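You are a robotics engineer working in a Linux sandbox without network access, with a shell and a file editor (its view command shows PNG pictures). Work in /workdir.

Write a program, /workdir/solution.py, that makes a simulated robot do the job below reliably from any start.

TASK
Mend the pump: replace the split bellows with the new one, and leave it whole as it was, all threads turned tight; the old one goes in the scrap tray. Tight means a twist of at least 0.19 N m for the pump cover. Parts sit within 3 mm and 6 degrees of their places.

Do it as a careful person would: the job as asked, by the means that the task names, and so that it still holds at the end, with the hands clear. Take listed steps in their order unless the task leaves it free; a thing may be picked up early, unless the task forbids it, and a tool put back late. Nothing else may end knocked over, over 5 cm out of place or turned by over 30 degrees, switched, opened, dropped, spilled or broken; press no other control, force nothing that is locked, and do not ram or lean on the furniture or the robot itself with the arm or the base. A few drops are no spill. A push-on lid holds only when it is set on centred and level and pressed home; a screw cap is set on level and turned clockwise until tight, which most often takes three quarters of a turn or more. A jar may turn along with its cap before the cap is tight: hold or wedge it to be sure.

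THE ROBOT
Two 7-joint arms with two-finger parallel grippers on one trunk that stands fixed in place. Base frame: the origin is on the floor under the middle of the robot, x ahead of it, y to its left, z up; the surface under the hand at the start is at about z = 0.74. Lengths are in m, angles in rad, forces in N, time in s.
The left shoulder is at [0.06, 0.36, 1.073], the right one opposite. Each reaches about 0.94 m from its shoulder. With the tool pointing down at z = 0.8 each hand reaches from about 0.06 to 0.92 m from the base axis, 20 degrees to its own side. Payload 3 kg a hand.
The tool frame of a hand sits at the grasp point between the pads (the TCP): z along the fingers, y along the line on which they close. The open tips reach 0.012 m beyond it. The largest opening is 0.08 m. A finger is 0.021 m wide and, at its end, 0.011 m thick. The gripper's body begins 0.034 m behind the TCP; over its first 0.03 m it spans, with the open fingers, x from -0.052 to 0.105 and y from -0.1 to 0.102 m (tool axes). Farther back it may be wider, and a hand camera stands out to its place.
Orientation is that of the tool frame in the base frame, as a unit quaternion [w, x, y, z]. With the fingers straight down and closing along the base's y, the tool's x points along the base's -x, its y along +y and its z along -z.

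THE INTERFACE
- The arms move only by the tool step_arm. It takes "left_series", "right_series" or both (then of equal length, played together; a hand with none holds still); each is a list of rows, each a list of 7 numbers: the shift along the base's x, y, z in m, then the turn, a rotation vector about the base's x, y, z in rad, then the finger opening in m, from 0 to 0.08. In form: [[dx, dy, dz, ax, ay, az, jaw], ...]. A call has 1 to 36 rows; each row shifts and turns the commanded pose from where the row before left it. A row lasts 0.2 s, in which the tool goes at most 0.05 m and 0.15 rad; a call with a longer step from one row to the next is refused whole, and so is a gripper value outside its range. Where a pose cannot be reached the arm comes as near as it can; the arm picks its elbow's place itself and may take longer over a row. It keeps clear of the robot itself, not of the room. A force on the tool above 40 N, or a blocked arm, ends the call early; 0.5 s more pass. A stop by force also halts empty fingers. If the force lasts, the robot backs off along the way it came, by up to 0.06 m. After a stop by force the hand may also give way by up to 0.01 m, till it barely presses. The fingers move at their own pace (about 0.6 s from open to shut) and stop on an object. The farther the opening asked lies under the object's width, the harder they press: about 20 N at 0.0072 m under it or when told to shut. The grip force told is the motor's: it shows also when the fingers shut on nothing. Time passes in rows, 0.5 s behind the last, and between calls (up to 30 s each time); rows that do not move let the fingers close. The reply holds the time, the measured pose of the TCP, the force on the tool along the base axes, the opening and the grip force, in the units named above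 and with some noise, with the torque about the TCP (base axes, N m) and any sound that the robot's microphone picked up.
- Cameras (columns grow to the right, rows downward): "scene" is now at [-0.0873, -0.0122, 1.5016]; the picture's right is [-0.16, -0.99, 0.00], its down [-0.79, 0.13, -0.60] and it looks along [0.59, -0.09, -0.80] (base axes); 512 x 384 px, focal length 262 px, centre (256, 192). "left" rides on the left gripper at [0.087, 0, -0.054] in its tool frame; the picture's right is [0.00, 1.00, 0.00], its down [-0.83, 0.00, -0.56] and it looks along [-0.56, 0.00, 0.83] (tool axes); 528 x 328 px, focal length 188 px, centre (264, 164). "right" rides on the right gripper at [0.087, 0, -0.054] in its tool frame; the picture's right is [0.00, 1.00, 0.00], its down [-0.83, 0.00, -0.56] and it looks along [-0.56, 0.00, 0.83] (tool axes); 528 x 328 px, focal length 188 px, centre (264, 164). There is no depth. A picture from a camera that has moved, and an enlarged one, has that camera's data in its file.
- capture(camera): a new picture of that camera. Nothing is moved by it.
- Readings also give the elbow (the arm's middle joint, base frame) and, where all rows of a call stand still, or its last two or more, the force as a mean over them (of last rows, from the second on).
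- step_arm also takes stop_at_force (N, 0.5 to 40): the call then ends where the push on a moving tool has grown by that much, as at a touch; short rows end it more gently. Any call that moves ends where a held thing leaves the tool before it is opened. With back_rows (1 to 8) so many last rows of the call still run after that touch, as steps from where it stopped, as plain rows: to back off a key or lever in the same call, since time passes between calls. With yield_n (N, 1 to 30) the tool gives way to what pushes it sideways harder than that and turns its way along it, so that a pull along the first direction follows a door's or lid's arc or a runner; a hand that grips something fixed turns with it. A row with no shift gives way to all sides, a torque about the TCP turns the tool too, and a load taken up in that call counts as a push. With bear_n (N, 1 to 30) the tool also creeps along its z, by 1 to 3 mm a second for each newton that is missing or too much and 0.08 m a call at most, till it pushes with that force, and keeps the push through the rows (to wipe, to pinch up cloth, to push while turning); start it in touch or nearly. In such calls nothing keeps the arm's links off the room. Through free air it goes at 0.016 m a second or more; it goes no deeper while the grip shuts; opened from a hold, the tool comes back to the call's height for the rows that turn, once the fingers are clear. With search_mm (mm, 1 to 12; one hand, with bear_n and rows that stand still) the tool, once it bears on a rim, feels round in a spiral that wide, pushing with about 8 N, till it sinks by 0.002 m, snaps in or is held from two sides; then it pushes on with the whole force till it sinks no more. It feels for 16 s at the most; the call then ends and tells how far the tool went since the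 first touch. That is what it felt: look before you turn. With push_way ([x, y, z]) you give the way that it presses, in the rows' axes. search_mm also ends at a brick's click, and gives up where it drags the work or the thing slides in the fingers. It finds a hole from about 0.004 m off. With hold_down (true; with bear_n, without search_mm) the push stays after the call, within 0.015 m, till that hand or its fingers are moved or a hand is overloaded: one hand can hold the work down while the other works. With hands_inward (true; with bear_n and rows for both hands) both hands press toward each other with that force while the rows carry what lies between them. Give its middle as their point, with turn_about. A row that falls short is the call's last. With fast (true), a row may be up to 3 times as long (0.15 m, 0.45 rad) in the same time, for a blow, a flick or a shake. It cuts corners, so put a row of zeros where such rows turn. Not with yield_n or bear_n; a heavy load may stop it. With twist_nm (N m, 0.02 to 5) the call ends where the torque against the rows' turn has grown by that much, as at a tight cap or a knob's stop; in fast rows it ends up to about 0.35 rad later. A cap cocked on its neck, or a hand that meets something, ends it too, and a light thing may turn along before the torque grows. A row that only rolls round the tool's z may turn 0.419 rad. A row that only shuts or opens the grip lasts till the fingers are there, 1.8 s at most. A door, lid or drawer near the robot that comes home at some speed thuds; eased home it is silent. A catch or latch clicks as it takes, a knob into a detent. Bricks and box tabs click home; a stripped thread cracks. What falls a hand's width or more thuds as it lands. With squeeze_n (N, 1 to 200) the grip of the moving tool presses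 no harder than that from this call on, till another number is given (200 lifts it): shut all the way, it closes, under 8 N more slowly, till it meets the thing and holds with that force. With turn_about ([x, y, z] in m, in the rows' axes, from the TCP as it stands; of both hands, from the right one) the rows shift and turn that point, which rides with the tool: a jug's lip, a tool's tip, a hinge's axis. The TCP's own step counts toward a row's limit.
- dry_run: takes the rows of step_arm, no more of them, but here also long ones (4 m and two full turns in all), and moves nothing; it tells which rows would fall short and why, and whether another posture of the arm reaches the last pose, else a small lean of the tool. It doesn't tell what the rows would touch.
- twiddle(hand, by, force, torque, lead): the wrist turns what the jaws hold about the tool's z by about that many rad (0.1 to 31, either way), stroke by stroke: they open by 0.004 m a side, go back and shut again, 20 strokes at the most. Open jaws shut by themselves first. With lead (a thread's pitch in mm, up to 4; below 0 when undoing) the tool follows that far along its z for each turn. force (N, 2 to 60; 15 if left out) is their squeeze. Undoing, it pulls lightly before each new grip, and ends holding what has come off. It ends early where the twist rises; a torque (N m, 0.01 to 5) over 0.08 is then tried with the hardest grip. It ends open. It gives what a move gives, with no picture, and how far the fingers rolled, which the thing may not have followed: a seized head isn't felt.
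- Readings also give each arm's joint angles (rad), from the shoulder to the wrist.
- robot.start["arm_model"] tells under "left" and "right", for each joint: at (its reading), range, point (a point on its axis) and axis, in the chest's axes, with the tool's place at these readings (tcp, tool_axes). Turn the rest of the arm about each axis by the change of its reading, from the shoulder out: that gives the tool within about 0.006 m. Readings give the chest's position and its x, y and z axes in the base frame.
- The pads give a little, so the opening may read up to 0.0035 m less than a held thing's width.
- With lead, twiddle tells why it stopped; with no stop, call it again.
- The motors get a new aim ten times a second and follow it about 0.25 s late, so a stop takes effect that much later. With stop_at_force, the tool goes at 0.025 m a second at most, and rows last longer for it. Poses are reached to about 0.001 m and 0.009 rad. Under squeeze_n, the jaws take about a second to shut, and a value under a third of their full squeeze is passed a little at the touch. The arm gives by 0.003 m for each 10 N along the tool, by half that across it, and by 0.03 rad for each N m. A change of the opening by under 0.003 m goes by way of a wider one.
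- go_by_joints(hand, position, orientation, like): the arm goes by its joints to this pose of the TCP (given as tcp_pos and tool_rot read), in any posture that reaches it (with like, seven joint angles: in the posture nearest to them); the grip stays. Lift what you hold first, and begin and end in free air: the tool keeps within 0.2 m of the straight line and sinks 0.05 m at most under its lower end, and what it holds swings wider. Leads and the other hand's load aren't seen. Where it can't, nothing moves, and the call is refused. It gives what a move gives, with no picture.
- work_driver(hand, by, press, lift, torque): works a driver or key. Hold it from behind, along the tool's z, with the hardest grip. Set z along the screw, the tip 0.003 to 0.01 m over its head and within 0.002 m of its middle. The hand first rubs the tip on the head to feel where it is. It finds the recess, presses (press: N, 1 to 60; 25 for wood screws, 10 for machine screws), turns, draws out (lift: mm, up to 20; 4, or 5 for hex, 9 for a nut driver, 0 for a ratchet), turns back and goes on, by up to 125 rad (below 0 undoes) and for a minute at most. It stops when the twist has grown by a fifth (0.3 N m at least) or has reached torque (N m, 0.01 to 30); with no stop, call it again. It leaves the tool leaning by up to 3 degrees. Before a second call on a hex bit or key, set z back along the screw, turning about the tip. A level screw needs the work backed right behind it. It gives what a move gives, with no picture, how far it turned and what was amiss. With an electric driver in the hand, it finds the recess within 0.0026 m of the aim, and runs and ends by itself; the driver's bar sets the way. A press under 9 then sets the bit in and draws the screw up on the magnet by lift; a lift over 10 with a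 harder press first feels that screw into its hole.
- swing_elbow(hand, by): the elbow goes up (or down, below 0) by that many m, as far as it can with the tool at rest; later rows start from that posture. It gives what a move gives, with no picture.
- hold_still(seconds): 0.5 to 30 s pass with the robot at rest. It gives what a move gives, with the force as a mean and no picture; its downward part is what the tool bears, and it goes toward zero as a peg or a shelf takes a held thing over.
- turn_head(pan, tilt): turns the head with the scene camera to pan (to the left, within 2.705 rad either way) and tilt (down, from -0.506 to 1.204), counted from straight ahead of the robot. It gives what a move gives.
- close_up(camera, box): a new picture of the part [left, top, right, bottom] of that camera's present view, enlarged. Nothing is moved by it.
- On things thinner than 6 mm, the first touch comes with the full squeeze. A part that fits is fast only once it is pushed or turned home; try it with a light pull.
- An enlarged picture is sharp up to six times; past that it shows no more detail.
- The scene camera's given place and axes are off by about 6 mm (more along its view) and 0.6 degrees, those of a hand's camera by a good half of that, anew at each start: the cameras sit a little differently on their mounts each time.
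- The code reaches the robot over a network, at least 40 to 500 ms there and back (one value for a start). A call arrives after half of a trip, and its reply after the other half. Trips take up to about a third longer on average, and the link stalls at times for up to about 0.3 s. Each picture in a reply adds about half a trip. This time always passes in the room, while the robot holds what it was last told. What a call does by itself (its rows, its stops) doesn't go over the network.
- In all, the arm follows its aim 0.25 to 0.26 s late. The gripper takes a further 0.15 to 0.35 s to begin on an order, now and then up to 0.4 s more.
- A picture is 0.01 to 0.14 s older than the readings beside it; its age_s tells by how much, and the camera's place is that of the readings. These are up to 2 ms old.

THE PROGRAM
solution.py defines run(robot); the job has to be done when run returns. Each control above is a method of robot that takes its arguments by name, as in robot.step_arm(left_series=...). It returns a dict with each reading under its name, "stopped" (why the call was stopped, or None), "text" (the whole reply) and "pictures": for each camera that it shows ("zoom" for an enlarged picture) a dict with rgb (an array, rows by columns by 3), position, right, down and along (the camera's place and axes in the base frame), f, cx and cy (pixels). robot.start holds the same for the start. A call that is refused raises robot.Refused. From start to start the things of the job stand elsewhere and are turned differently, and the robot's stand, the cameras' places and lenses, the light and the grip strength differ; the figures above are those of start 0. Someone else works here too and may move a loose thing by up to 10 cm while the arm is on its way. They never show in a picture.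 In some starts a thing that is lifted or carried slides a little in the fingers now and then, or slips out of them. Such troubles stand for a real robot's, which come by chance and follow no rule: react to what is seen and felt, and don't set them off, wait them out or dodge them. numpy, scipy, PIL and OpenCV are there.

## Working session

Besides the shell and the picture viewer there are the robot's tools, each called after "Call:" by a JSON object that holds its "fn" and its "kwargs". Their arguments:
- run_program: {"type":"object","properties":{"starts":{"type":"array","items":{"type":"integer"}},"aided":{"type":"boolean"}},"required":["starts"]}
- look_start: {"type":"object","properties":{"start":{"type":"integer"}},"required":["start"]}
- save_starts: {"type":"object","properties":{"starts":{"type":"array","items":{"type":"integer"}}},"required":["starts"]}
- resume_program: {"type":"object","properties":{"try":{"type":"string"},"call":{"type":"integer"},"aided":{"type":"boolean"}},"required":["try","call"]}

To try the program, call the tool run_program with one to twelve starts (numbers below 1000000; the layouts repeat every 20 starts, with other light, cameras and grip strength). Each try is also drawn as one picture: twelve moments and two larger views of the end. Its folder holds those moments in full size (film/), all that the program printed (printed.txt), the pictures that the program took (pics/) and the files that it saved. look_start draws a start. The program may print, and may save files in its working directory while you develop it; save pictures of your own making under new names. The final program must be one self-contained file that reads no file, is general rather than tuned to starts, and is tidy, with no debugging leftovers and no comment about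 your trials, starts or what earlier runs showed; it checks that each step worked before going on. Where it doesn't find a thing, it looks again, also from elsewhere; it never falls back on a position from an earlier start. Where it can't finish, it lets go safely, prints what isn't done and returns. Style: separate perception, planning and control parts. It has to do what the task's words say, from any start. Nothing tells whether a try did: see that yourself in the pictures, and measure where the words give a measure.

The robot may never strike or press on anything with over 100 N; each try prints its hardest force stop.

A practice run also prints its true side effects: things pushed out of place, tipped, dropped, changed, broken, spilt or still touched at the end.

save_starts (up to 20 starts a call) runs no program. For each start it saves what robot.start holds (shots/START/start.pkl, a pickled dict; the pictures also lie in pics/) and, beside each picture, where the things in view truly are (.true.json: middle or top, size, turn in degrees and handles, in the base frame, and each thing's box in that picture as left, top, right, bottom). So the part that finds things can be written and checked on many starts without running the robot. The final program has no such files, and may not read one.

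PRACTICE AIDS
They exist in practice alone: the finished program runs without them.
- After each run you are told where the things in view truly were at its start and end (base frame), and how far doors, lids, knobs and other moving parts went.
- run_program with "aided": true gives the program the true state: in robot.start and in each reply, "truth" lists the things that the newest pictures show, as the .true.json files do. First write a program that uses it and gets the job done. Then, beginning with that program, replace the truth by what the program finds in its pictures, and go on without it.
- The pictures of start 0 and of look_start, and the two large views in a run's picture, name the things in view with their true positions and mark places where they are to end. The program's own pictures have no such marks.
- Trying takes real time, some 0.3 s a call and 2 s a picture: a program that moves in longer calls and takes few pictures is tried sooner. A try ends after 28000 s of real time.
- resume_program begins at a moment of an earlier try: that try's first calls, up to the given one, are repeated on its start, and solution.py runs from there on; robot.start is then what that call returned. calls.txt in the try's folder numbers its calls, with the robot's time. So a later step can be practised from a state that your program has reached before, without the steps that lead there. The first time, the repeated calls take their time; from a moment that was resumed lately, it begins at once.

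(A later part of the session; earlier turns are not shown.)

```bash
            self.load = Load(part, fit.body.relative(arm.position, arm.frame))
        return fit.support >= SEEN - 0.05

    # ---- Handling

    def choose_pose(self, part, body, grips):
        for position, frame in hand_poses(self.bench, part, body, grips, self.arm.yaw_range())[:12]:
            plain = self.arm.reaches(position) and np.allclose(frame, DOWN, atol=0.1)
            if plain or self.arm.can_take(position, frame):
                return position, frame
        raise Trouble(f'the {self.arm.side} hand has no pose for the {part.name}')

    def pick(self, part):
        """Takes hold of the part, which has just been found."""
        arm, body = self.arm, self.bench.parts[part]
        position, frame = self.choose_pose(part, body, grips_for(part))
        arm.jaw = part.opening
        way = frame[:, 2] * (body.highest - position[2] + 0.022)
        arm.travel(position - way, frame, arm.aim[2])
        arm.settle(position - way, 1.5 * MM)
        if arm.feel(position - arm.position, 6, 0.005):
            raise Trouble(f'the fingers touched something on the way to the {part.name}')
        near = Body(part.near, body.foot, body.frame)
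        view = self.cameras[arm].close_up(body.middle, max(part.shape.radius + 0.01, 0.024))
        fit = measure(view, near.spun(), 5 * MM, self.in_view(part))
        if fit.support < SEEN - 0.05:
            raise Trouble(f'the {part.name} is not between the fingers')
        arm.settle(position + fit.body.middle - body.middle, 0.7 * MM)
        arm.close(part.squeeze)
        grip = fit.body.relative(arm.position, arm.frame)
        self.load = Load(part, grip.moved(-grip.middle[1] * Y))
        del self.bench.parts[part]
        if abs(arm.opening - part.width) > 3.5 * MM:
            self.let_go()
            raise Trouble(f'the fingers did not close on the {part.name} as they should')

    def held(self):
        return self.load.grip.carried(self.arm.position, self.arm.frame)

    def lift(self):
        """Raises the load until it clears everything on the bench."""
        for _ in range(3):
            missing = self.bench.carry_height(self.load.part) - self.held().lowest
            if missing < 3 * MM:
                break
            self.arm.move(self.arm.aim + missing * UP, step=0.015)
            self.check_load()

    def carry(self, place):
        """Brings the load over the place, upright; returns whether its pose in the fingers is known."""
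        self.lift()
        grip = self.load.grip
        frame = turning(DOWN @ grip.axis, UP) @ DOWN
        self.arm.move(at_height(place, self.bench.carry_height(self.load.part)) - frame @ grip.foot, frame, 0.03)
        return self.check_load()

    def lower(self, place, entry):
        """Lowers the load toward the place until it touches; returns how high over the place it has stopped."""
        arm, (part, grip) = self.arm, self.load
        position, frame = self.choose_pose(part, Body(part.shape, place), [grip])
        above = position + (entry + 3 * MM) * UP
        arm.move(at_height(position, max(arm.aim[2], above[2])), frame, 0.03)
        touched = arm.aim[2] > above[2] + 2 * MM and arm.feel((above[2] - arm.position[2]) * UP, 3, 0.005)
        for height, down in ((entry + 3 * MM, entry), (3 * MM, 8 * MM)):
            if not touched:
                arm.settle(place - arm.frame @ grip.foot + height * UP)
                touched = arm.feel(-down * UP, 3, 0.002)
        return self.held().foot[2] - place[2]

    def let_go(self):
        part, body = self.load.part, self.held()
        self.arm.open(part.opening)
        self.bench.parts[part], self.load = Body(part.shape, body.foot, body.frame), None

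    def park(self, arms):
        """Stands the load on a free place that these arms reach."""
        bench, part = self.bench, self.load.part
        for _ in range(ATTEMPTS):
            places = bench.free_places(part, arms)
            if not len(places):
                break
            standing = Body(part.shape, places[0])
            self.carry(standing.foot)
            view = self.cameras[self.arm].close_up(standing.foot, part.shape.radius + 0.03)
            if looks_empty(view, standing, self.in_view()) and self.lower(standing.foot, 5 * MM) < 4 * MM:
                self.let_go()
                return
            bench.taken.append(Body(VALVE.shape, standing.foot))
        raise Trouble(f'there is no free place for the {part.name}')

    def recover(self):
        """After trouble: notes a load that has fallen, parks one that is still held, and backs the hand off."""
        arm = self.arm
        if self.load:
            arm.play()
            if arm.opening < self.load.part.width / 2:
                self.let_go()
            else:
                self.park([arm])
        arm.move(arm.aim - arm.aim_frame[:, 2] * 0.03)
        arm.rise(self.bench.travel_height())

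    def transfer(self, part, is_done, destination, deliver):
        """Moves a part, as often as it takes, until it is seen to be where it belongs."""
        last = None
        for _ in range(ATTEMPTS):
            try:
                self.use(self.arm_for(self.bench.parts[part].middle, destination()))
                self.find(part)
                if is_done():
                    return
                if self.arm is self.arm_for(self.bench.parts[part].middle, destination()):
                    self.pick(part)
                    if self.arm.reaches(destination()):
                        deliver()
                    else:
                        self.park([self.left, self.right])
                    self.find(part)
                    if is_done():
                        return
            except Trouble as trouble:
                print(f'Once more: {trouble}.')
                last = trouble
                self.recover()
        raise Trouble(f'the {part.name} did not get to its place ({last})')

    def arm_for(self, source, destination):
        """The arm that reaches both places, or else the one nearer to the first."""
        for arm in (self.right, self.left):
            if arm.reaches(source, destination):
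                return arm
        return min((self.right, self.left), key=lambda arm: flat_distance(source, arm.shoulder))

    # ---- The steps

    def take_off(self, part):
        bench = self.bench
        self.transfer(part, lambda: flat_distance(bench.parts[part].middle, bench.housing.foot) > 0.11,
                      lambda: bench.mat.foot, lambda: self.park([self.arm]))

    def scrap(self):
        bench = self.bench

        def deliver():
            for _ in range(3):
                place = bench.tray.at(TRAY.floor)
                self.carry(place)
                self.find_tray()
                if flat_distance(place, bench.tray.foot) < 0.03:
                    if self.lower(bench.tray.at(TRAY.floor), 5 * MM) > 4 * MM:
                        raise Trouble('the split bellows did not go down into the tray')
                    return self.let_go()
            raise Trouble('the scrap tray does not stay in its place')

        def is_done():
            if flat_distance(bench.parts[OLD_BELLOWS].middle, bench.tray.foot) > 0.12:
                return False
            self.find_tray()
            return bench.in_tray(bench.parts[OLD_BELLOWS])

        self.transfer(OLD_BELLOWS, is_done, lambda: bench.tray.foot, deliver)

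    def put_in(self, part):
        bench = self.bench

        def deliver():
            guide = bench.parts[GUIDES[part]] if part in GUIDES else bench.housing
            place = at_height(guide.top, bench.seat(part).foot[2])
            if not self.carry(place):
                raise Trouble(f'it is not clear how the {part.name} lies in the fingers')
            if self.lower(place, part.entry) > part.entry - 4 * MM:
                raise Trouble(f'the {part.name} did not go in')
            self.let_go()

        self.transfer(part, lambda: bench.is_seated(part), lambda: bench.housing.foot, deliver)

    def stroke(self, cover, turn, **options):
        """Takes the cover by its collar and turns it along its thread; returns the turn made and why it stopped."""
        arm = self.arm
        arm.move(cover.top + 2 * MM * UP)
        arm.settle(cover.top + 2 * MM * UP, 0.7 * MM)
        arm.close(40)
        if abs(arm.opening - COVER.width) > 3.5 * MM:
            arm.open(COVER.opening)
            raise Trouble('the fingers did not close on the collar of the cover')
        before = arm.wrist
        stopped = arm.play(UP * PITCH * turn / (2 * np.pi), UP * turn, **options)
        made = before - arm.wrist
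        arm.open(COVER.opening)
        arm.move(arm.aim + 3 * MM * UP)
        return made, stopped

    def unscrew(self):
        bench, arm = self.bench, self.arm
        loose = bench.seat(COVER)
        for _ in range(3):
            cover = bench.parts[COVER]
            self.hover(cover)
            yaw = self.first_yaw()
            arm.jaw = COVER.opening
            arm.move(cover.top + 0.015 * UP, rotation(UP * yaw) @ DOWN)
            for _ in range(3):
                made, _ = self.stroke(cover, STROKE, turn_step=0.25)
                cover = cover.moved(UP * min(PITCH * made / (2 * np.pi), loose.foot[2] - cover.foot[2]))
                arm.roll(-made)
            bench.parts[COVER] = cover
            if self.find(COVER).foot[2] > loose.foot[2] - MM:
                return
        raise Trouble('the cover does not come loose')

    def tighten(self):
        """Screws the cover down until the twist rises; returns whether it then sits level at the thread's end."""
        bench, arm = self.bench, self.arm
        cover, yaw, total = bench.parts[COVER], self.first_yaw() + STROKE, 0.0
        arm.jaw = COVER.opening
        arm.move(cover.top + 0.015 * UP)
        arm.roll(yaw)
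        for _ in range(5):
            made, stopped = self.stroke(cover, -STROKE, turn_step=0.1, twist_nm=TIGHT)
            total -= made
            cover = cover.moved(UP * max(PITCH * made / (2 * np.pi), bench.seat(COVER).foot[2] - THREAD - cover.foot[2]))
            if stopped:
                break
            arm.roll(-made)
        bench.parts[COVER] = cover
        arm.move(arm.aim + 0.02 * UP)
        cover = self.find(COVER)
        depth = bench.seat(COVER).foot[2] - cover.foot[2]
        return stopped and 'twist' in stopped and total > 2 * np.pi and depth > THREAD - 1.5 * MM and cover.tilt < 0.04

    def close_pump(self):
        for _ in range(3):
            self.put_in(COVER)
            if self.tighten():
                return
            self.unscrew()
            self.take_off(COVER)
        raise Trouble('the cover does not come tight')

    def withdraw(self):
        """Puts down what is held, as well as may be, and takes the hand away."""
        if self.bench:
            try:
                self.recover()
            except (Trouble, self.robot.Refused) as trouble:
                print(f'The hand could not be cleared as planned: {trouble}.')
                if self.load:
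                    self.arm.play(-0.15 * UP, step=0.004, stop_at_force=3)
                    self.let_go()
        self.arm.play(UP * max(BENCH_HEIGHT + 0.2 - self.arm.aim[2], 0))
        self.arm.play(self.arm.rest - self.arm.aim, rotation_vector(DOWN @ self.arm.aim_frame.T))


def run(robot):
    mender = Mender(robot)
    steps = mender.steps()
    try:
        while steps:
            steps[0][1]()
            steps.pop(0)
        print('The pump is mended.')
    except (Trouble, robot.Refused) as trouble:
        print(f'Gave up: {trouble}. Not done: {"; ".join(name for name, _ in steps)}.')
    mender.withdraw()
EOF
cat > dev/tail.py <<'EOF'


# DEV LOGGING
import time as _time, functools as _ft, pickle as _pk
_log = open('log.txt', 'w'); _S = {'n': 0, 'clock': 0, 'truth': None, 'views': 0}
def _p(*a):
    print('[%d %.0f]' % (_S['n'], _S['clock']), *a, file=_log, flush=True)
def _b(b):
    if b is None: return None
    return '(%.4f %.4f %.4f tilt %.1f)' % (*b.foot, np.degrees(b.tilt))
class _Rec:
    def __init__(s, r): s._r = r; s.start = r.start; s.Refused = r.Refused
    def __getattr__(s, k):
        f = getattr(s._r, k)
        def g(**kw):
            o = f(**kw); _S['n'] += 1; _S['clock'] = o.get('clock', _S['clock'])
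            if o.get('truth'): _S['truth'] = o['truth']
            if k == 'dry_run': _p('DRY', o['text'][:300])
            if k == 'step_arm':
                h = 'left' if 'left_series' in kw else 'right'
                extra = [l for l in o['text'].split('\n') if not l.startswith(('left_', 'right_', 'clock', 'chest', 'head pan', 'left joints allow', 'right joints allow', 'stops so far'))]
                F = np.linalg.norm(o[h + '_force'])
                if extra or F > 6: _p('   step', o[h + '_tcp_pos'], 'F', o[h + '_force'], 'T', o[h + '_wrist_torque'], 'op', o[h + '_opening'], ' | '.join(extra)[:260])
            return o
        return g
def _wrap(name, fmt):
    f = globals()[name]
    def g(*a, **k):
        t = _time.process_time(); r = f(*a, **k); _p('  ', name, fmt(r, *a), '%.1fs' % (_time.process_time() - t)); return r
    globals()[name] = g
_wrap('measure', lambda r, v, poses, *a: '%s sup %.2f d %s' % (_b(r.body), r.support, r.body and np.round((r.body.middle - poses[0].middle) * 1000, 1)))
_wrap('measure_held', lambda r, v, e, f: '%s sup %.2f slide %s' % (_b(r.body), r.support, r.body and np.round((r.body.middle - e.middle) * 1000, 1)))
_wrap('looks_empty', lambda r, v, b, o: '%s %s' % (r, _b(b)))
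_wrap('calibrate', lambda r, v, *a: '%s sup %.2f mount %s' % (_b(r.body), r.support, np.round(v[0].mount * 1000, 1)))
def _wrapm(name, after=None):
    f = getattr(Mender, name)
    def g(self, *a, **k):
        _p(name.upper(), *[x.name for x in a if isinstance(x, Part)], self.arm.side)
        try: r = f(self, *a, **k)
        except Trouble as t:
            _p('  TROUBLE in', name, t); raise
        if after: _p('   ->', name, after(self, r, *a))
        return r
    setattr(Mender, name, g)
def _truth(part):
    for t in _S['truth'] or []:
        if t['name'] == part.name and 'centre' in t: return 'truth', t['centre'], t['tilt']
for _n in ('take_off', 'put_in', 'scrap', 'search', 'recover', 'unscrew', 'park'): _wrapm(_n)
_wrapm('find', lambda s, r, part: (np.round(r.middle, 4).tolist(), _truth(part)))
_wrapm('pick', lambda s, r, part: ('op', s.arm.opening, 'grip', _b(s.load.grip), 'yaw', np.round(rotation_vector(s.arm.frame @ DOWN.T), 2).tolist()))
_wrapm('lower', lambda s, r, place, e: ('gap %.1f' % (r * 1000), 'off', np.round((s.held().foot - place)[:2] * 1000, 1).tolist()))
_wrapm('stroke', lambda s, r, *a: (round(r[0], 2), r[1]))
_wrapm('tighten', lambda s, r: r)
_wrapm('find_tray', lambda s, r: _b(s.bench.tray))
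_wrapm('survey', lambda s, r: [_b(b) for b in (s.bench.housing, s.bench.mat, s.bench.tray, s.bench.parts[NEW_BELLOWS])])
_run = run
def run(robot):
    _run(_Rec(robot)); _p('END')
EOF
cat > dev/build.sh <<'EOF'
#!/bin/bash
cd /workdir
cat src/a_geometry.py src/b_parts.py src/c_vision.py src/d_planning.py src/e_control.py src/f_job.py > solution.py
if [ "$1" != "final" ]; then cat dev/tail.py >> solution.py; fi
python3 -m py_compile solution.py && wc -l solution.py
EOF
chmod +x dev/build.sh; dev/build.sh; python3 -m pyflakes solution.py 2>&1 | head; grep -h -i -E "twist|left the|dry|short" runs/0*/printed.txt | cut -c1-400 | sort | uniq | head -20
```

```text
1249 solution.py
python3.13: No module named pyflakes
     right hand out of reach, approached as far as the arm can: row 1 (row 1: joint 2, 7 at its end (1 is at the shoulder); short by 0.008 m and 0.122 rad) | right joints allow a turn about the tool's z of: [5.585, 0.0]
     right hand out of reach, approached as far as the arm can: row 1 (row 1: joint 2, 7 at its end (1 is at the shoulder); short by 0.021 m and 0.122 rad) | right joints allow a turn about the tool's z of: [5.585, 0.0]
     right hand out of reach, approached as far as the arm can: row 1 (row 1: joint 2, 7 at its end (1 is at the shoulder); short by 0.025 m and 0.122 rad) | right joints allow a turn about the tool's z of: [5.585, 0.0]
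     right hand out of reach, approached as far as the arm can: row 2 (row 2: joint 2, 7 at its end (1 is at the shoulder); short by 0.005 m and 0.017 rad) | right joints allow a turn about the tool's z of: [5.585, 0.0]
     right hand out of reach, approached as far as the arm can: row 4 (row 4: joint 7 at its end (1 is at the shoulder); short by 0.02 m and 0.105 rad) | right joints allow a turn about the tool's z of: [5.76, 0.0]
     stopped in row 4 (right hand): the held thing left the tool; the commanded pose is now the measured one
insert new bellows short by 0.0004 drift [0.0002 0.    ]
insert pressure plate short by -0.0 drift [0.0011 0.0006]
insert pump button short by 0.0005 drift [-0.0008  0.0004]
insert pump cover short by -0.0002 drift [0.0004 0.0001]
insert pump cover short by 0.0013 drift [-0.0013  0.0011]
insert valve spring short by -0.0 drift [0.0003 0.0007]
insert vent valve short by -0.0002 drift [0.0007 0.0004]
insert vent valve short by 0.0052 drift [0.0002 0.0003]
```

```bash
cd /workdir && ls && ls dev src && wc -l src/* dev/tail.py && cat dev/build.sh && cat src/a_geometry.py src/b_parts.py
```

```text
__pycache__
all_scene.png
dev
m1.png
m2.png
pics
r_button.png
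r_cover.png
r_housing.png
r_new.png
r_plate.png
r_spring.png
r_valve.png
runs
shots
solution.py
src
start0
dev:
E.py
a1.py
build.sh
common.py
data.py
e1.py
e2.py
e3.py
e4.py
e5.py
e6.py
e7.py
e8.py
e9.py
eng.py
lib.py
mont.py
mounts.pkl
ortho.py
shapes.py
t1.py
t_cal.py
t_cal2.py
t_loc.py
t_ring.py
t_scene.py
t_spring.py
t_spring2.py
t_spring3.py
t_spring4.py
t_spring5.py
tail.py

src:
a_geometry.py
b_parts.py
c_vision.py
d_planning.py
e_control.py
f_job.py
  207 src/a_geometry.py
   48 src/b_parts.py
  274 src/c_vision.py
  118 src/d_planning.py
  106 src/e_control.py
  438 src/f_job.py
   58 dev/tail.py
 1249 total
#!/bin/bash
cd /workdir
cat src/a_geometry.py src/b_parts.py src/c_vision.py src/d_planning.py src/e_control.py src/f_job.py > solution.py
if [ "$1" != "final" ]; then cat dev/tail.py >> solution.py; fi
python3 -m py_compile solution.py && wc -l solution.py
"""Mends the pump: takes it apart, scraps the split bellows, builds it up on the new one and screws the cover tight.

The file has five parts: geometry and the things' models, perception, planning, control, and the job itself.
Lengths are in m and angles in rad, in the base frame, unless something else is said.
"""
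from collections import namedtuple

import cv2
import numpy as np
from scipy.optimize import least_squares
from scipy.spatial.transform import Rotation


class Trouble(Exception):
    """A step did not go as planned."""


# ======================================================================================================================
# Geometry and models
# ======================================================================================================================

MM = 0.001
X, Y, UP = np.eye(3)
DOWN = np.diag([-1.0, 1.0, -1.0])  # the tool frame with the fingers straight down, closing along y


def unit(vector):
    return vector / (np.linalg.norm(vector, axis=-1, keepdims=True) + 1e-12)


def rotation(vector):
    return Rotation.from_rotvec(vector).as_matrix()


def rotation_vector(matrix):
    return Rotation.from_matrix(matrix).as_rotvec()


def angle_between(a, b):
    return np.arctan2(np.linalg.norm(np.cross(a, b)), a @ b)


def turning(a, b):
    """The shortest rotation that takes direction a to direction b."""
    axis = np.cross(a, b)
    if np.linalg.norm(axis) < 1e-9:
        axis = np.cross(a, X if abs(a[0]) < 0.9 else Y)
    return rotation(unit(axis) * angle_between(a, b))


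def flat_distance(a, b):
    return np.linalg.norm((np.asarray(a) - b)[..., :2], axis=-1)


def at_height(point, z):
    return np.array([point[0], point[1], z])


def grid(*values):
    """All combinations of the given values, as rows."""
    return np.stack(np.meshgrid(*values, indexing='ij'), -1).reshape(-1, len(values))


def span(half, step):
    """Even steps from -half to half, none longer than step."""
    return np.linspace(-half, half, 2 * int(np.ceil(half / step - 1e-9)) + 1)


class Round:
    """A solid of revolution about z: its profile and its visible rings, as (radius, height) in mm."""
    CELL = 0.25 * MM
    gleam, spins = 0.0, [0.0]

    def __init__(self, profile, rings):
        self.profile, self.rings = np.array(profile) * MM, np.array(rings) * MM
        self.radius, self.height = self.profile.max(axis=0)
        cells = np.zeros((int(self.height / self.CELL) + 9, int(self.radius / self.CELL) + 9), np.uint8)
        cv2.fillPoly(cells, [np.round(self.profile / self.CELL + [0, 4]).astype(np.int32)], 1)
        self.solid = cv2.erode(cells, np.ones((3, 3), np.uint8)) > 0

    def contains(self, points):
        row = np.round(points[..., 2] / self.CELL).astype(int) + 4
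        column = np.round(np.hypot(points[..., 0], points[..., 1]) / self.CELL).astype(int)
        return self.solid[np.clip(row, 0, len(self.solid) - 1), np.minimum(column, self.solid.shape[1] - 1)]

    def edges(self, eye, spacing):
        """Points and tangents along the rings, and along the sides as the eye sees them."""
        points, tangents = [], []
        for r, z in self.rings:
            angle = np.linspace(0, 2 * np.pi, max(20, int(2 * np.pi * r / spacing)), endpoint=False)
            outward = np.column_stack([np.cos(angle), np.sin(angle), 0 * angle])
            points.append(r * outward + z * UP)
            tangents.append(np.cross(UP, outward))
        bearing, distance = np.arctan2(eye[1], eye[0]), np.hypot(eye[0], eye[1])
        for (r0, z0), (r1, z1) in zip(self.profile, self.profile[1:]):
            if z1 - z0 < 5 * MM or r0 != r1 or not 0 < r0 < distance:
                continue
            heights = np.linspace(z0 + MM, z1 - MM, max(2, int(0.6 * (z1 - z0) / spacing)))[:, None]
            for angle in bearing + np.arccos(r0 / distance) * np.array([-1, 1]):
                points.append(r0 * (np.cos(angle) * X + np.sin(angle) * Y) + heights * UP)
                tangents.append(np.tile(UP, (len(heights), 1)))
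        return np.vstack(points), np.vstack(tangents)


class Coil:
    """A right-handed coil of bright wire about z, in mm. From afar it shows by the gleam along its wire."""
    spins = np.arange(6) * np.pi / 3

    def __init__(self, radius, wire, turns, heights, afar):
        self.core, self.wire, self.turns, self.heights = radius * MM, wire * MM, turns, np.array(heights) * MM
        self.radius, self.height = self.core + self.wire, self.heights[-1] + self.wire
        self.gleam = 0.3 * self.wire if afar else 0.0

    def line(self, turns):
        angle = 2 * np.pi * turns
        return np.stack([self.core * np.cos(angle), self.core * np.sin(angle),
                         np.interp(turns, self.turns, self.heights)], -1)

    def contains(self, points):
        turns = np.arctan2(points[..., 1:2], points[..., 0:1]) / (2 * np.pi) % 1 + np.arange(self.turns[-1])
        up = np.abs(points[..., 2:] - np.interp(turns, self.turns, self.heights)).min(axis=-1)
        return np.hypot(np.hypot(points[..., 0], points[..., 1]) - self.core, up) < 0.9 * self.wire

    def edges(self, eye, spacing):
        turns = np.arange(0, self.turns[-1] - 0.01, min(spacing / (2 * np.pi * self.core), 0.08))
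        points = self.line(turns)
        tangents, sight = unit(self.line(turns + 0.01) - points), unit(eye - points)
        if self.gleam:
            return points + unit(sight + UP) * self.wire, tangents
        aside = unit(np.cross(tangents, sight)) * self.wire
        return np.vstack([points + aside, points - aside]), np.vstack([tangents, tangents])


class Oblong:
    """A rectangle with a border and round corners, in mm: a tray with its wall and floor, or a flat mat."""
    gleam = 0.0

    def __init__(self, length, width, border, corner, spins, height=0, floor=0):
        self.outer = np.array([length, width]) * MM / 2
        self.inner, self.corner, self.spins = self.outer - border * MM, corner * MM, spins
        self.radius, self.height, self.floor = np.linalg.norm(self.outer), height * MM, floor * MM

    def contains(self, points):
        flat, z = np.abs(points[..., :2]), points[..., 2]
        hollow = np.all(flat < self.inner + 0.3 * MM, axis=-1) & (z > self.floor)
        return np.all(flat < self.outer - 0.3 * MM, axis=-1) & (z > 0) & (z < self.height) & ~hollow

    def edges(self, eye, spacing):
        points, tangents = [], []
        for half, heights in ((self.outer, {0, self.height}), (self.inner, {self.floor, self.height})):
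            for z in heights:
                for along, size, across in ((X, half[0], Y * half[1]), (Y, half[1], X * half[0])):
                    steps = span(size - self.corner, 2 * spacing)[:, None] * along + z * UP
                    points += [steps + across, steps - across]
                    tangents.append(np.tile(along, (2 * len(steps), 1)))
        return np.vstack(points), np.vstack(tangents)


class Fingers:
    """The room that the two fingers fill, in the tool frame."""
    radius, height = 0.1, 0.0

    def __init__(self, opening):
        self.opening = opening

    def contains(self, points):
        x, y, z = np.abs(points[..., 0]), np.abs(points[..., 1]) - self.opening / 2, points[..., 2]
        return (x < 11 * MM) & (y > 0) & (y < 14 * MM - 0.3 * z) & (z < 12.5 * MM)


class Body:
    """A shape at a place: the middle of its foot, and its axes."""

    def __init__(self, shape, foot, frame=np.eye(3)):
        self.shape, self.foot, self.frame = shape, np.array(foot, float), frame
        self.axis = frame[:, 2]
        self.middle, self.top = self.at(shape.height / 2), self.at(shape.height)
        self.tilt = angle_between(self.axis, UP)
        rim = shape.radius * np.sin(self.tilt)
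        self.lowest, self.highest = min(self.foot[2], self.top[2]) - rim, max(self.foot[2], self.top[2]) + rim

    def at(self, height):
        return self.foot + self.axis * height

    def moved(self, shift, turn=(0, 0, 0)):
        """Shifted, and turned about its middle."""
        spin = rotation(turn)
        return Body(self.shape, self.middle + shift + spin @ (self.foot - self.middle), spin @ self.frame)

    def spun(self):
        """The turns about its own axis that look different."""
        return [self.moved(0, self.axis * angle) for angle in self.shape.spins]

    def carried(self, position, frame):
        """In the base frame, if it is given in a frame with this position and these axes."""
        return Body(self.shape, position + frame @ self.foot, frame @ self.frame)

    def relative(self, position, frame):
        return self.carried(-frame.T @ position, frame.T)

    def contains(self, points):
        local = (points - self.foot) @ self.frame
        inside = np.einsum('...i,...i', local, local) < self.shape.radius ** 2 + self.shape.height ** 2
        inside[inside] = self.shape.contains(local[inside])
        return inside


class Part:
    """A part of the pump and how it is handled; lengths are given in mm.

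    width: where the fingers take it. hold: the height of the TCP over its foot. opening: of the fingers before and
    after. squeeze: in N. seat: the height of its foot over the housing's, in place. entry: how far over its seat it
    meets the part that guides it. near: its shape as the hand sees it from close by.
    """

    def __init__(self, name, shape, width, hold, opening, squeeze, seat, entry, near=None):
        self.name, self.shape, self.near, self.squeeze = name, shape, near or shape, squeeze
        self.width, self.hold, self.opening, self.seat, self.entry = np.array([width, hold, opening, seat, entry]) * MM


CLOSED_PUMP = Round([(0, 0), (60, 0), (60, 61.2), (28.5, 63.5), (28.5, 77.5), (22, 77.5), (22, 78.5), (20, 80.5),
                     (0, 80.5)], [(59.7, 57.7), (59.9, 61.2), (22, 78.5), (20, 80.5)])
HOUSING = Round([(0, 0), (60, 0), (60, 58), (57, 58), (57, 5), (0, 5)], [(60, 58), (56.9, 58)])
BELLOWS = Round([(0, 0), (42, 0), (44, 2), (36, 6.5), (44, 11), (36, 15), (44, 19.5), (36, 24), (44, 28), (42, 30),
                 (16, 30), (16, 44.7), (14.7, 46), (9.4, 46), (8, 44.7), (8, 34), (0, 34)],
                [(44, 2), (44, 11), (44, 19.5), (44, 28), (42, 30), (16, 30), (16, 44.7), (9.4, 46), (8, 44.7)])
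FAR_COIL, NEAR_COIL = (Coil(5.9, 1.02, [0, 1, 5, 6], [1, 2.5, 17.5, 19], afar) for afar in (True, False))
TRAY = Oblong(140, 130, 3, 12, np.arange(18) * np.pi / 18, height=30, floor=4)
MAT = Oblong(315, 280, 7, 7, span(0.4, 0.1))

OLD_BELLOWS = Part('split bellows', BELLOWS, width=31, hold=45, opening=55, squeeze=15, seat=5, entry=12)
NEW_BELLOWS = Part('new bellows', BELLOWS, width=31, hold=45, opening=55, squeeze=15, seat=5, entry=12)
PLATE = Part('pressure plate', Round([(16.7, 0), (44, 0), (46, 3), (23, 3), (23, 14), (16.7, 14)],
                                     [(46, 3), (23, 3), (23, 14), (16.7, 14)]),
             width=45.5, hold=17, opening=65, squeeze=15, seat=35, entry=17)
VALVE = Part('vent valve', Round([(0, 0), (6, 0), (7.5, 1.5), (7.5, 8), (12, 8), (12, 11), (4, 11), (4, 28), (3, 29),
                                  (0, 29)], [(12, 8), (12, 11), (4, 11), (4, 28), (3, 29)]),
             width=7, hold=26, opening=32, squeeze=12, seat=43, entry=9)
SPRING = Part('valve spring', FAR_COIL, near=NEAR_COIL,
              width=13.5, hold=16, opening=35, squeeze=10, seat=54, entry=19)
BUTTON = Part('pump button', Round([(0, 18), (8, 18), (8, 0), (26, 0), (26, 2.5), (22, 2.5), (22, 22.5), (20, 24.5),
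                                    (0, 24.5)], [(26, 0), (26, 2.5), (22, 2.5), (22, 22.5), (20, 24.5)]),
              width=43.5, hold=18, opening=66, squeeze=15, seat=56, entry=19)
COVER = Part('pump cover', Round([(23, 9), (53, 8), (53, 0), (55.5, 0), (55.5, 7), (60, 7), (60, 10), (28.5, 13),
                                  (28.5, 25.5), (27.5, 26.5), (23, 26.5)],
                                 [(59.7, 6.6), (59.9, 10.1), (23.1, 26.5), (28.5, 25.5)]),
             width=57, hold=28, opening=80, squeeze=25, seat=56, entry=26)

INSIDE = (PLATE, VALVE, SPRING, BUTTON)  # between bellows and cover, from the bottom up
GUIDES = {PLATE: NEW_BELLOWS, VALVE: NEW_BELLOWS, SPRING: VALVE, BUTTON: SPRING}  # the others centre on the housing
PITCH, THREAD = 4 * MM, 5 * MM  # the cover's lead for each turn, and its way from loose to tight
STAND = 10 * MM  # the plate on which the pump stands between pegs
BENCH_HEIGHT = 0.74  # roughly; it is measured on the pump
```

```bash
cd /workdir && cat src/c_vision.py
```

```text
# ======================================================================================================================
# Perception: the things' outlines are laid over the pictures and moved until they lie on the pictures' edges
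# ======================================================================================================================

Fit = namedtuple('Fit', 'body support')
SEEN = 0.5  # the least share of an outline that has to lie on edges for the thing to count as seen
SIGHT = np.concatenate([np.arange(0.5, 6, 0.5), np.arange(6, 160, 1.5)])[:, None] * MM
CAMERA_PLACE = np.array([0.0866, 0.0, -0.0538])  # of a hand's camera in the tool frame
MOUNT_DOUBT = np.array([0.004] * 3 + [0.007] * 3)


class View:
    """One picture with its camera. The mount is the camera's error: a shift and a turn in its own axes."""

    def __init__(self, picture, offset, mount):
        self.rgb, self.f = picture['rgb'], picture['f']
        self.centre = np.array([picture['cx'], picture['cy']]) - 0.5
        self.size = np.array(self.rgb.shape[1::-1])
        axes = np.column_stack([picture['right'], picture['down'], picture['along']])
        self.told_place, self.told_axes = picture['position'] - offset, Rotation.from_matrix(axes).as_matrix()
        self.fields = {}
        self.remount(mount)

    def remount(self, mount):
        self.mount = mount
        self.eye, self.axes = self.told_place + self.told_axes @ mount[:3], self.told_axes @ rotation(mount[3:])

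    def project(self, points):
        local = (points - self.eye) @ self.axes
        return self.centre + self.f * local[..., :2] / np.maximum(local[..., 2:], MM)

    def pixel_size(self, point):
        return max((point - self.eye) @ self.axes[:, 2], 0.02) / self.f

    def shows(self, points, others=()):
        """Which points are in the picture and not behind one of the bodies."""
        pixels = self.project(points)
        seen = np.all((pixels >= 3) & (pixels <= self.size - 4), axis=-1)
        sight = points[:, None] + unit(self.eye - points)[:, None] * SIGHT
        for body in others:
            aside = np.linalg.norm(np.cross(body.foot - self.eye, unit(points - self.eye)), axis=-1)
            near = seen & (aside < np.hypot(body.shape.radius, body.shape.height))
            seen[near] = ~body.contains(sight[near]).any(axis=1)
        return seen

    def edges_at(self, pixels, body, blur):
        """At rows of pixels: the edge's direction with its angle doubled, its energy, and that with the grain added."""
        ridges = body.shape.gleam > 0
        blur = round(max(blur, body.shape.gleam / self.pixel_size(body.middle)) * 4) / 4
        if (ridges, blur) not in self.fields:
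            image = cv2.GaussianBlur(np.sqrt(self.rgb.astype(np.float32) + 6), (0, 0), blur)
            cosine, sine, energy = (ridge_tensor if ridges else edge_tensor)(image, np.hypot(blur, 0.8))
            grain = 0.1 if ridges else np.clip(4 * np.percentile(energy[::4, ::4], 30), 0.01, 0.1)
            self.fields[ridges, blur] = np.dstack([cosine, sine, energy, energy + grain]).astype(np.float32)
        return cv2.remap(self.fields[ridges, blur], pixels.astype(np.float32), None, cv2.INTER_LINEAR)


def edge_tensor(image, width):
    gx, gy = (cv2.Scharr(image, cv2.CV_32F, *way, scale=width / 13) for way in ((1, 0), (0, 1)))
    return (gx * gx - gy * gy).mean(2), (2 * gx * gy).mean(2), (gx * gx + gy * gy).mean(2)


def ridge_tensor(image, width):
    xx, xy, yy = (cv2.Sobel(image.mean(2), cv2.CV_32F, *way, scale=-width ** 2 / 2) for way in ((2, 0), (1, 1), (0, 2)))
    spread = np.hypot(xx - yy, 2 * xy) + 1e-6
    energy = np.maximum((xx + yy + spread) / 2, 0) ** 2
    return energy * (xx - yy) / spread, energy * 2 * xy / spread, energy


def outline(view, body, others, spacing=4):
    """Points on the body's edges that nothing hides, and their normals in the picture; none if too little shows."""
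    step = max(spacing * view.pixel_size(body.middle), 0.5 * MM)
    points, tangents = body.shape.edges((view.eye - body.foot) @ body.frame, step)
    points, tangents = body.foot + points @ body.frame.T, tangents @ body.frame.T
    seen = view.shows(points, (body, *others))
    if seen.sum() < max(12, 0.15 * len(seen)):
        seen[:] = False
    along = unit(view.project(points + 0.1 * MM * tangents) - view.project(points))
    return points[seen], along[seen][:, ::-1] * [1, -1]


def energy_across(edges, normals):
    """The edges' energy across the normals less their energy along them."""
    nx, ny = normals[..., 0], normals[..., 1]
    return edges[..., 0] * (nx * nx - ny * ny) + edges[..., 1] * 2 * nx * ny


def nearest_edges(view, body, points, normals, reach):
    """For each point: how many pixels along its normal the nearest clear edge lies, and the trust in that edge."""
    steps = np.arange(-reach - 1, reach + 1.01, 0.5)
    edges = view.edges_at(view.project(points)[:, None] + steps[:, None] * normals[:, None], body, 1)
    across = energy_across(edges, normals[:, None])
    strength = np.sqrt(np.maximum(edges[..., 2] + across, 0) / 2)
    before, here, after = strength[:, :-2], strength[:, 1:-1], strength[:, 2:]
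    trust = np.maximum(across / (edges[..., 3] + 1e-6), 0)[:, 1:-1] ** 2 * ((here >= before) & (here > after))
    best = np.argmax(trust * np.sqrt(here) * np.exp(-2 * (steps[1:-1] / reach) ** 2), axis=1)
    before, here, after, trust = (values[np.arange(len(best)), best] for values in (before, here, after, trust))
    peak = np.clip((after - before) / np.maximum(2 * here - before - after, 1e-9), -1, 1)
    return steps[best + 1] + 0.25 * peak, trust


def rated(view, body, others):
    """The body with its support: the share of its visible outline that lies on edges of the picture."""
    points, normals = outline(view, body, others)
    if not len(points):
        return Fit(body, 0.0)
    offset, trust = nearest_edges(view, body, points, normals, 2)
    return Fit(body, float(np.mean(trust * np.exp(-(offset / 1.8) ** 2))))


def refine(views, body, others, shifts, turns=(), reaches=(5, 4, 3, 2, 2), mount_too=False):
    """Moves the body along the shifts and about the turns until its edges lie on those of the pictures."""
    moves = np.array([[*way * 5 * MM, 0, 0, 0] for way in shifts] + [[0, 0, 0, *way * 0.1] for way in turns])
    remounts = np.diag(MOUNT_DOUBT)[:6 * mount_too]
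    small = 0.01
    for reach in reaches:
        mount, slopes, matches = views[0].mount, [], []
        for view in views:
            points, normals = outline(view, body, others)
            if not len(points):
                continue
            changed = [view.project(points + move[:3] + np.cross(move[3:], points - body.middle))
                       for move in moves * small]
            for change in remounts * small:
                view.remount(mount + change)
                changed.append(view.project(points))
                view.remount(mount)
            slopes.append(((np.array(changed) - view.project(points)) * normals).sum(axis=2).T / small)
            matches.append(nearest_edges(view, body, points, normals, reach))
        if not slopes:
            break
        slope, (offset, trust) = np.vstack(slopes), np.hstack(matches)
        prior = np.concatenate([np.zeros(len(moves)), -(mount / MOUNT_DOUBT)[:len(remounts)]])
        step = np.zeros(len(prior))
        for _ in range(6):
            weighted = 0.1 * slope.T * trust / (1 + ((offset - slope @ step) / (0.3 * reach)) ** 2)
            step = np.linalg.solve(weighted @ slope + np.eye(len(step)), weighted @ offset + prior)
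        body = body.moved(*np.split(step[:len(moves)] @ moves, 2))
        for view in views:
            view.remount(mount + step[len(moves):] @ remounts)
    return body


def scan(view, poses, half, others, ways=(X, Y), count=4, coarseness=2.0):
    """The likeliest few places of a body that lies within half a width of one of the poses, along two ways."""
    found = []
    for body in poses:
        points, normals = outline(view, body, others, 3 * coarseness)
        if not len(points):
            continue
        steps = span(half, coarseness * view.pixel_size(body.middle))
        shifts, scores = grid(steps, steps) @ np.array(ways), []
        for batch in np.array_split(shifts, len(shifts) // 1000 + 1):
            edges = view.edges_at(view.project(points + batch[:, None]), body, 0.75 * coarseness)
            scores.append((energy_across(edges, normals) / (edges[..., 3] + 1e-6)).mean(axis=1))
        scores = np.concatenate(scores).astype(np.float32)
        peaks = np.flatnonzero(scores >= cv2.dilate(scores.reshape(len(steps), -1), np.ones((5, 5))).ravel())
        found += [(scores[i], body, shifts[i]) for i in peaks[np.argsort(-scores[peaks])[:count]]]
    return [body.moved(shift) for _, body, shift in sorted(found, key=lambda entry: -entry[0])[:count]]


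def best_fit(view, guesses, others, shifts=(X, Y), turns=(UP,)):
    fits = [rated(view, refine([view], body, others, shifts, turns), others) for body in guesses]
    return max(fits, key=lambda fit: fit.support, default=Fit(None, 0.0))


def tiled(poses, half, tile):
    """Copies of the poses, spread so that scans of one tile each cover an area of this half width."""
    steps = span(half - tile, 2 * tile)
    return [body.moved(shift) for shift in grid(steps, steps, [0]) for body in poses]


def measure(view, poses, half, others):
    """The body near one of the poses: at that pose's height and tilt, unless it clearly fits better free."""
    fineness = 1.5 if isinstance(poses[0].shape, Coil) else 3.0
    resting = best_fit(view, scan(view, poses, half, others, count=5, coarseness=fineness), others)
    if resting.body is None:
        return resting
    free = rated(view, refine([view], resting.body, others, (X, Y, UP), (X, Y, UP), (8, 6, 4, 3, 2, 2)), others)
    return free if free.support > resting.support + 0.06 else resting


def measure_held(view, expected, fingers):
    """The body between the fingers, which may have slid along the pads or swung in them."""
    x, y, z = fingers.frame.T
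    guesses = [expected] + scan(view, [expected], 2 * MM, [fingers], (x, z), 2, 1.5)
    fit = best_fit(view, guesses, [fingers], (x, y, z), ())
    if fit.support < SEEN:
        guesses = scan(view, [expected], 15 * MM, [fingers], (x, z), 8, 2)
        guesses += scan(view, [expected.moved(0, y * a) for a in span(0.6, 0.15)], 15 * MM, [fingers], (x, z), 6, 3)
        fit = max(fit, best_fit(view, guesses, [fingers], (x, y, z), (y,)), key=lambda fit: fit.support)
    if fit.body is None:
        return fit
    swung = best_fit(view, [fit.body], [fingers], (x, y, z), (y,))
    return swung if swung.support > fit.support + 0.04 else fit


def looks_empty(view, body, others):
    """Whether the bench shows no strong edges where the body is to stand, as far as the others leave it in view."""
    cell, radius = 1.5 * view.pixel_size(body.foot), body.shape.radius + 10 * MM
    steps = span(radius, cell)
    points = body.foot + grid(steps, steps, [0])
    seen = view.shows(points, others).reshape(len(steps), -1).astype(np.uint8)
    seen = (cv2.erode(seen, np.ones((9, 9))) > 0) & (flat_distance(points, body.foot) < radius).reshape(seen.shape)
    energy = view.edges_at(view.project(points).reshape(*seen.shape, 2), Body(HOUSING, body.foot), 1.5)[..., 2]
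    return np.sum(seen & (energy > 0.8)) * cell ** 2 < 15 * MM ** 2


def calibrate(views, body, others):
    """Fits the mount of one camera and the place of a body to pictures of it from several sides."""
    marks = []
    for view in views:
        guesses = scan(view, [body], 14 * MM, others, count=1, coarseness=2.5)
        marks.append(view.project((guesses or [body])[0].top))

    def misfit(unknowns):
        for view in views:
            view.remount(unknowns[:6])
        errors = [(view.project(body.top + unknowns[6:]) - mark) / 3 for view, mark in zip(views, marks)]
        return np.concatenate([*errors, unknowns[:6] / MOUNT_DOUBT, unknowns[6:] / 0.01])

    unknowns = least_squares(misfit, np.zeros(9), x_scale=0.003, loss='soft_l1').x
    misfit(unknowns)
    body = refine(views, body.moved(unknowns[6:]), others, (X, Y, UP), (), (10, 8, 6, 4, 3, 2, 2), mount_too=True)
    return Fit(body, min(rated(view, body, others).support for view in views))


class Camera:
    """A camera, with what is known of its errors: an offset in the base frame, and its mount."""

    def __init__(self, robot, name):
        self.robot, self.name = robot, name
        self.offset, self.mount = np.zeros(3), np.zeros(6)
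        self.whole = View(robot.start['pictures'][name], self.offset, self.mount)

    def capture(self):
        self.whole = View(self.robot.capture(camera=self.name)['pictures'][self.name], self.offset, self.mount)
        return self.whole

    def close_up(self, point, radius):
        """An enlarged picture of what lies within the radius of the point."""
        whole = self.whole
        half = np.minimum(max(radius / whole.pixel_size(point), 20), whole.size / 2)
        middle = np.clip(whole.project(point), half, whole.size - half)
        box = [int(round(edge)) for edge in (*(middle - half), *(middle + half))]
        return View(self.robot.close_up(camera=self.name, box=box)['pictures']['zoom'], self.offset, self.mount)


class HandCamera(Camera):
    def __init__(self, robot, arm):
        super().__init__(robot, arm.side)
        self.arm, self.calibrated = arm, False
        self.axes_on_tool = arm.frame.T @ self.whole.told_axes

    def place(self):
        return self.arm.position + self.arm.frame @ CAMERA_PLACE

    def close_up(self, point, radius):
        self.whole.told_place, self.whole.told_axes = self.place(), self.arm.frame @ self.axes_on_tool
        self.whole.remount(self.mount)
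        return super().close_up(point, radius)

    def learn(self, views, places, body, others):
        """Learns its errors from pictures of the body, taken with the camera at these places by the arm's readings."""
        offset = np.mean([view.told_place - place for view, place in zip(views, places)], axis=0)
        for view in views:
            view.told_place = view.told_place - offset
            view.remount(self.mount)
        fit = calibrate(views, body, others)
        if fit.support >= SEEN:
            self.offset, self.mount, self.calibrated = self.offset + offset, views[0].mount, True
        return fit
```

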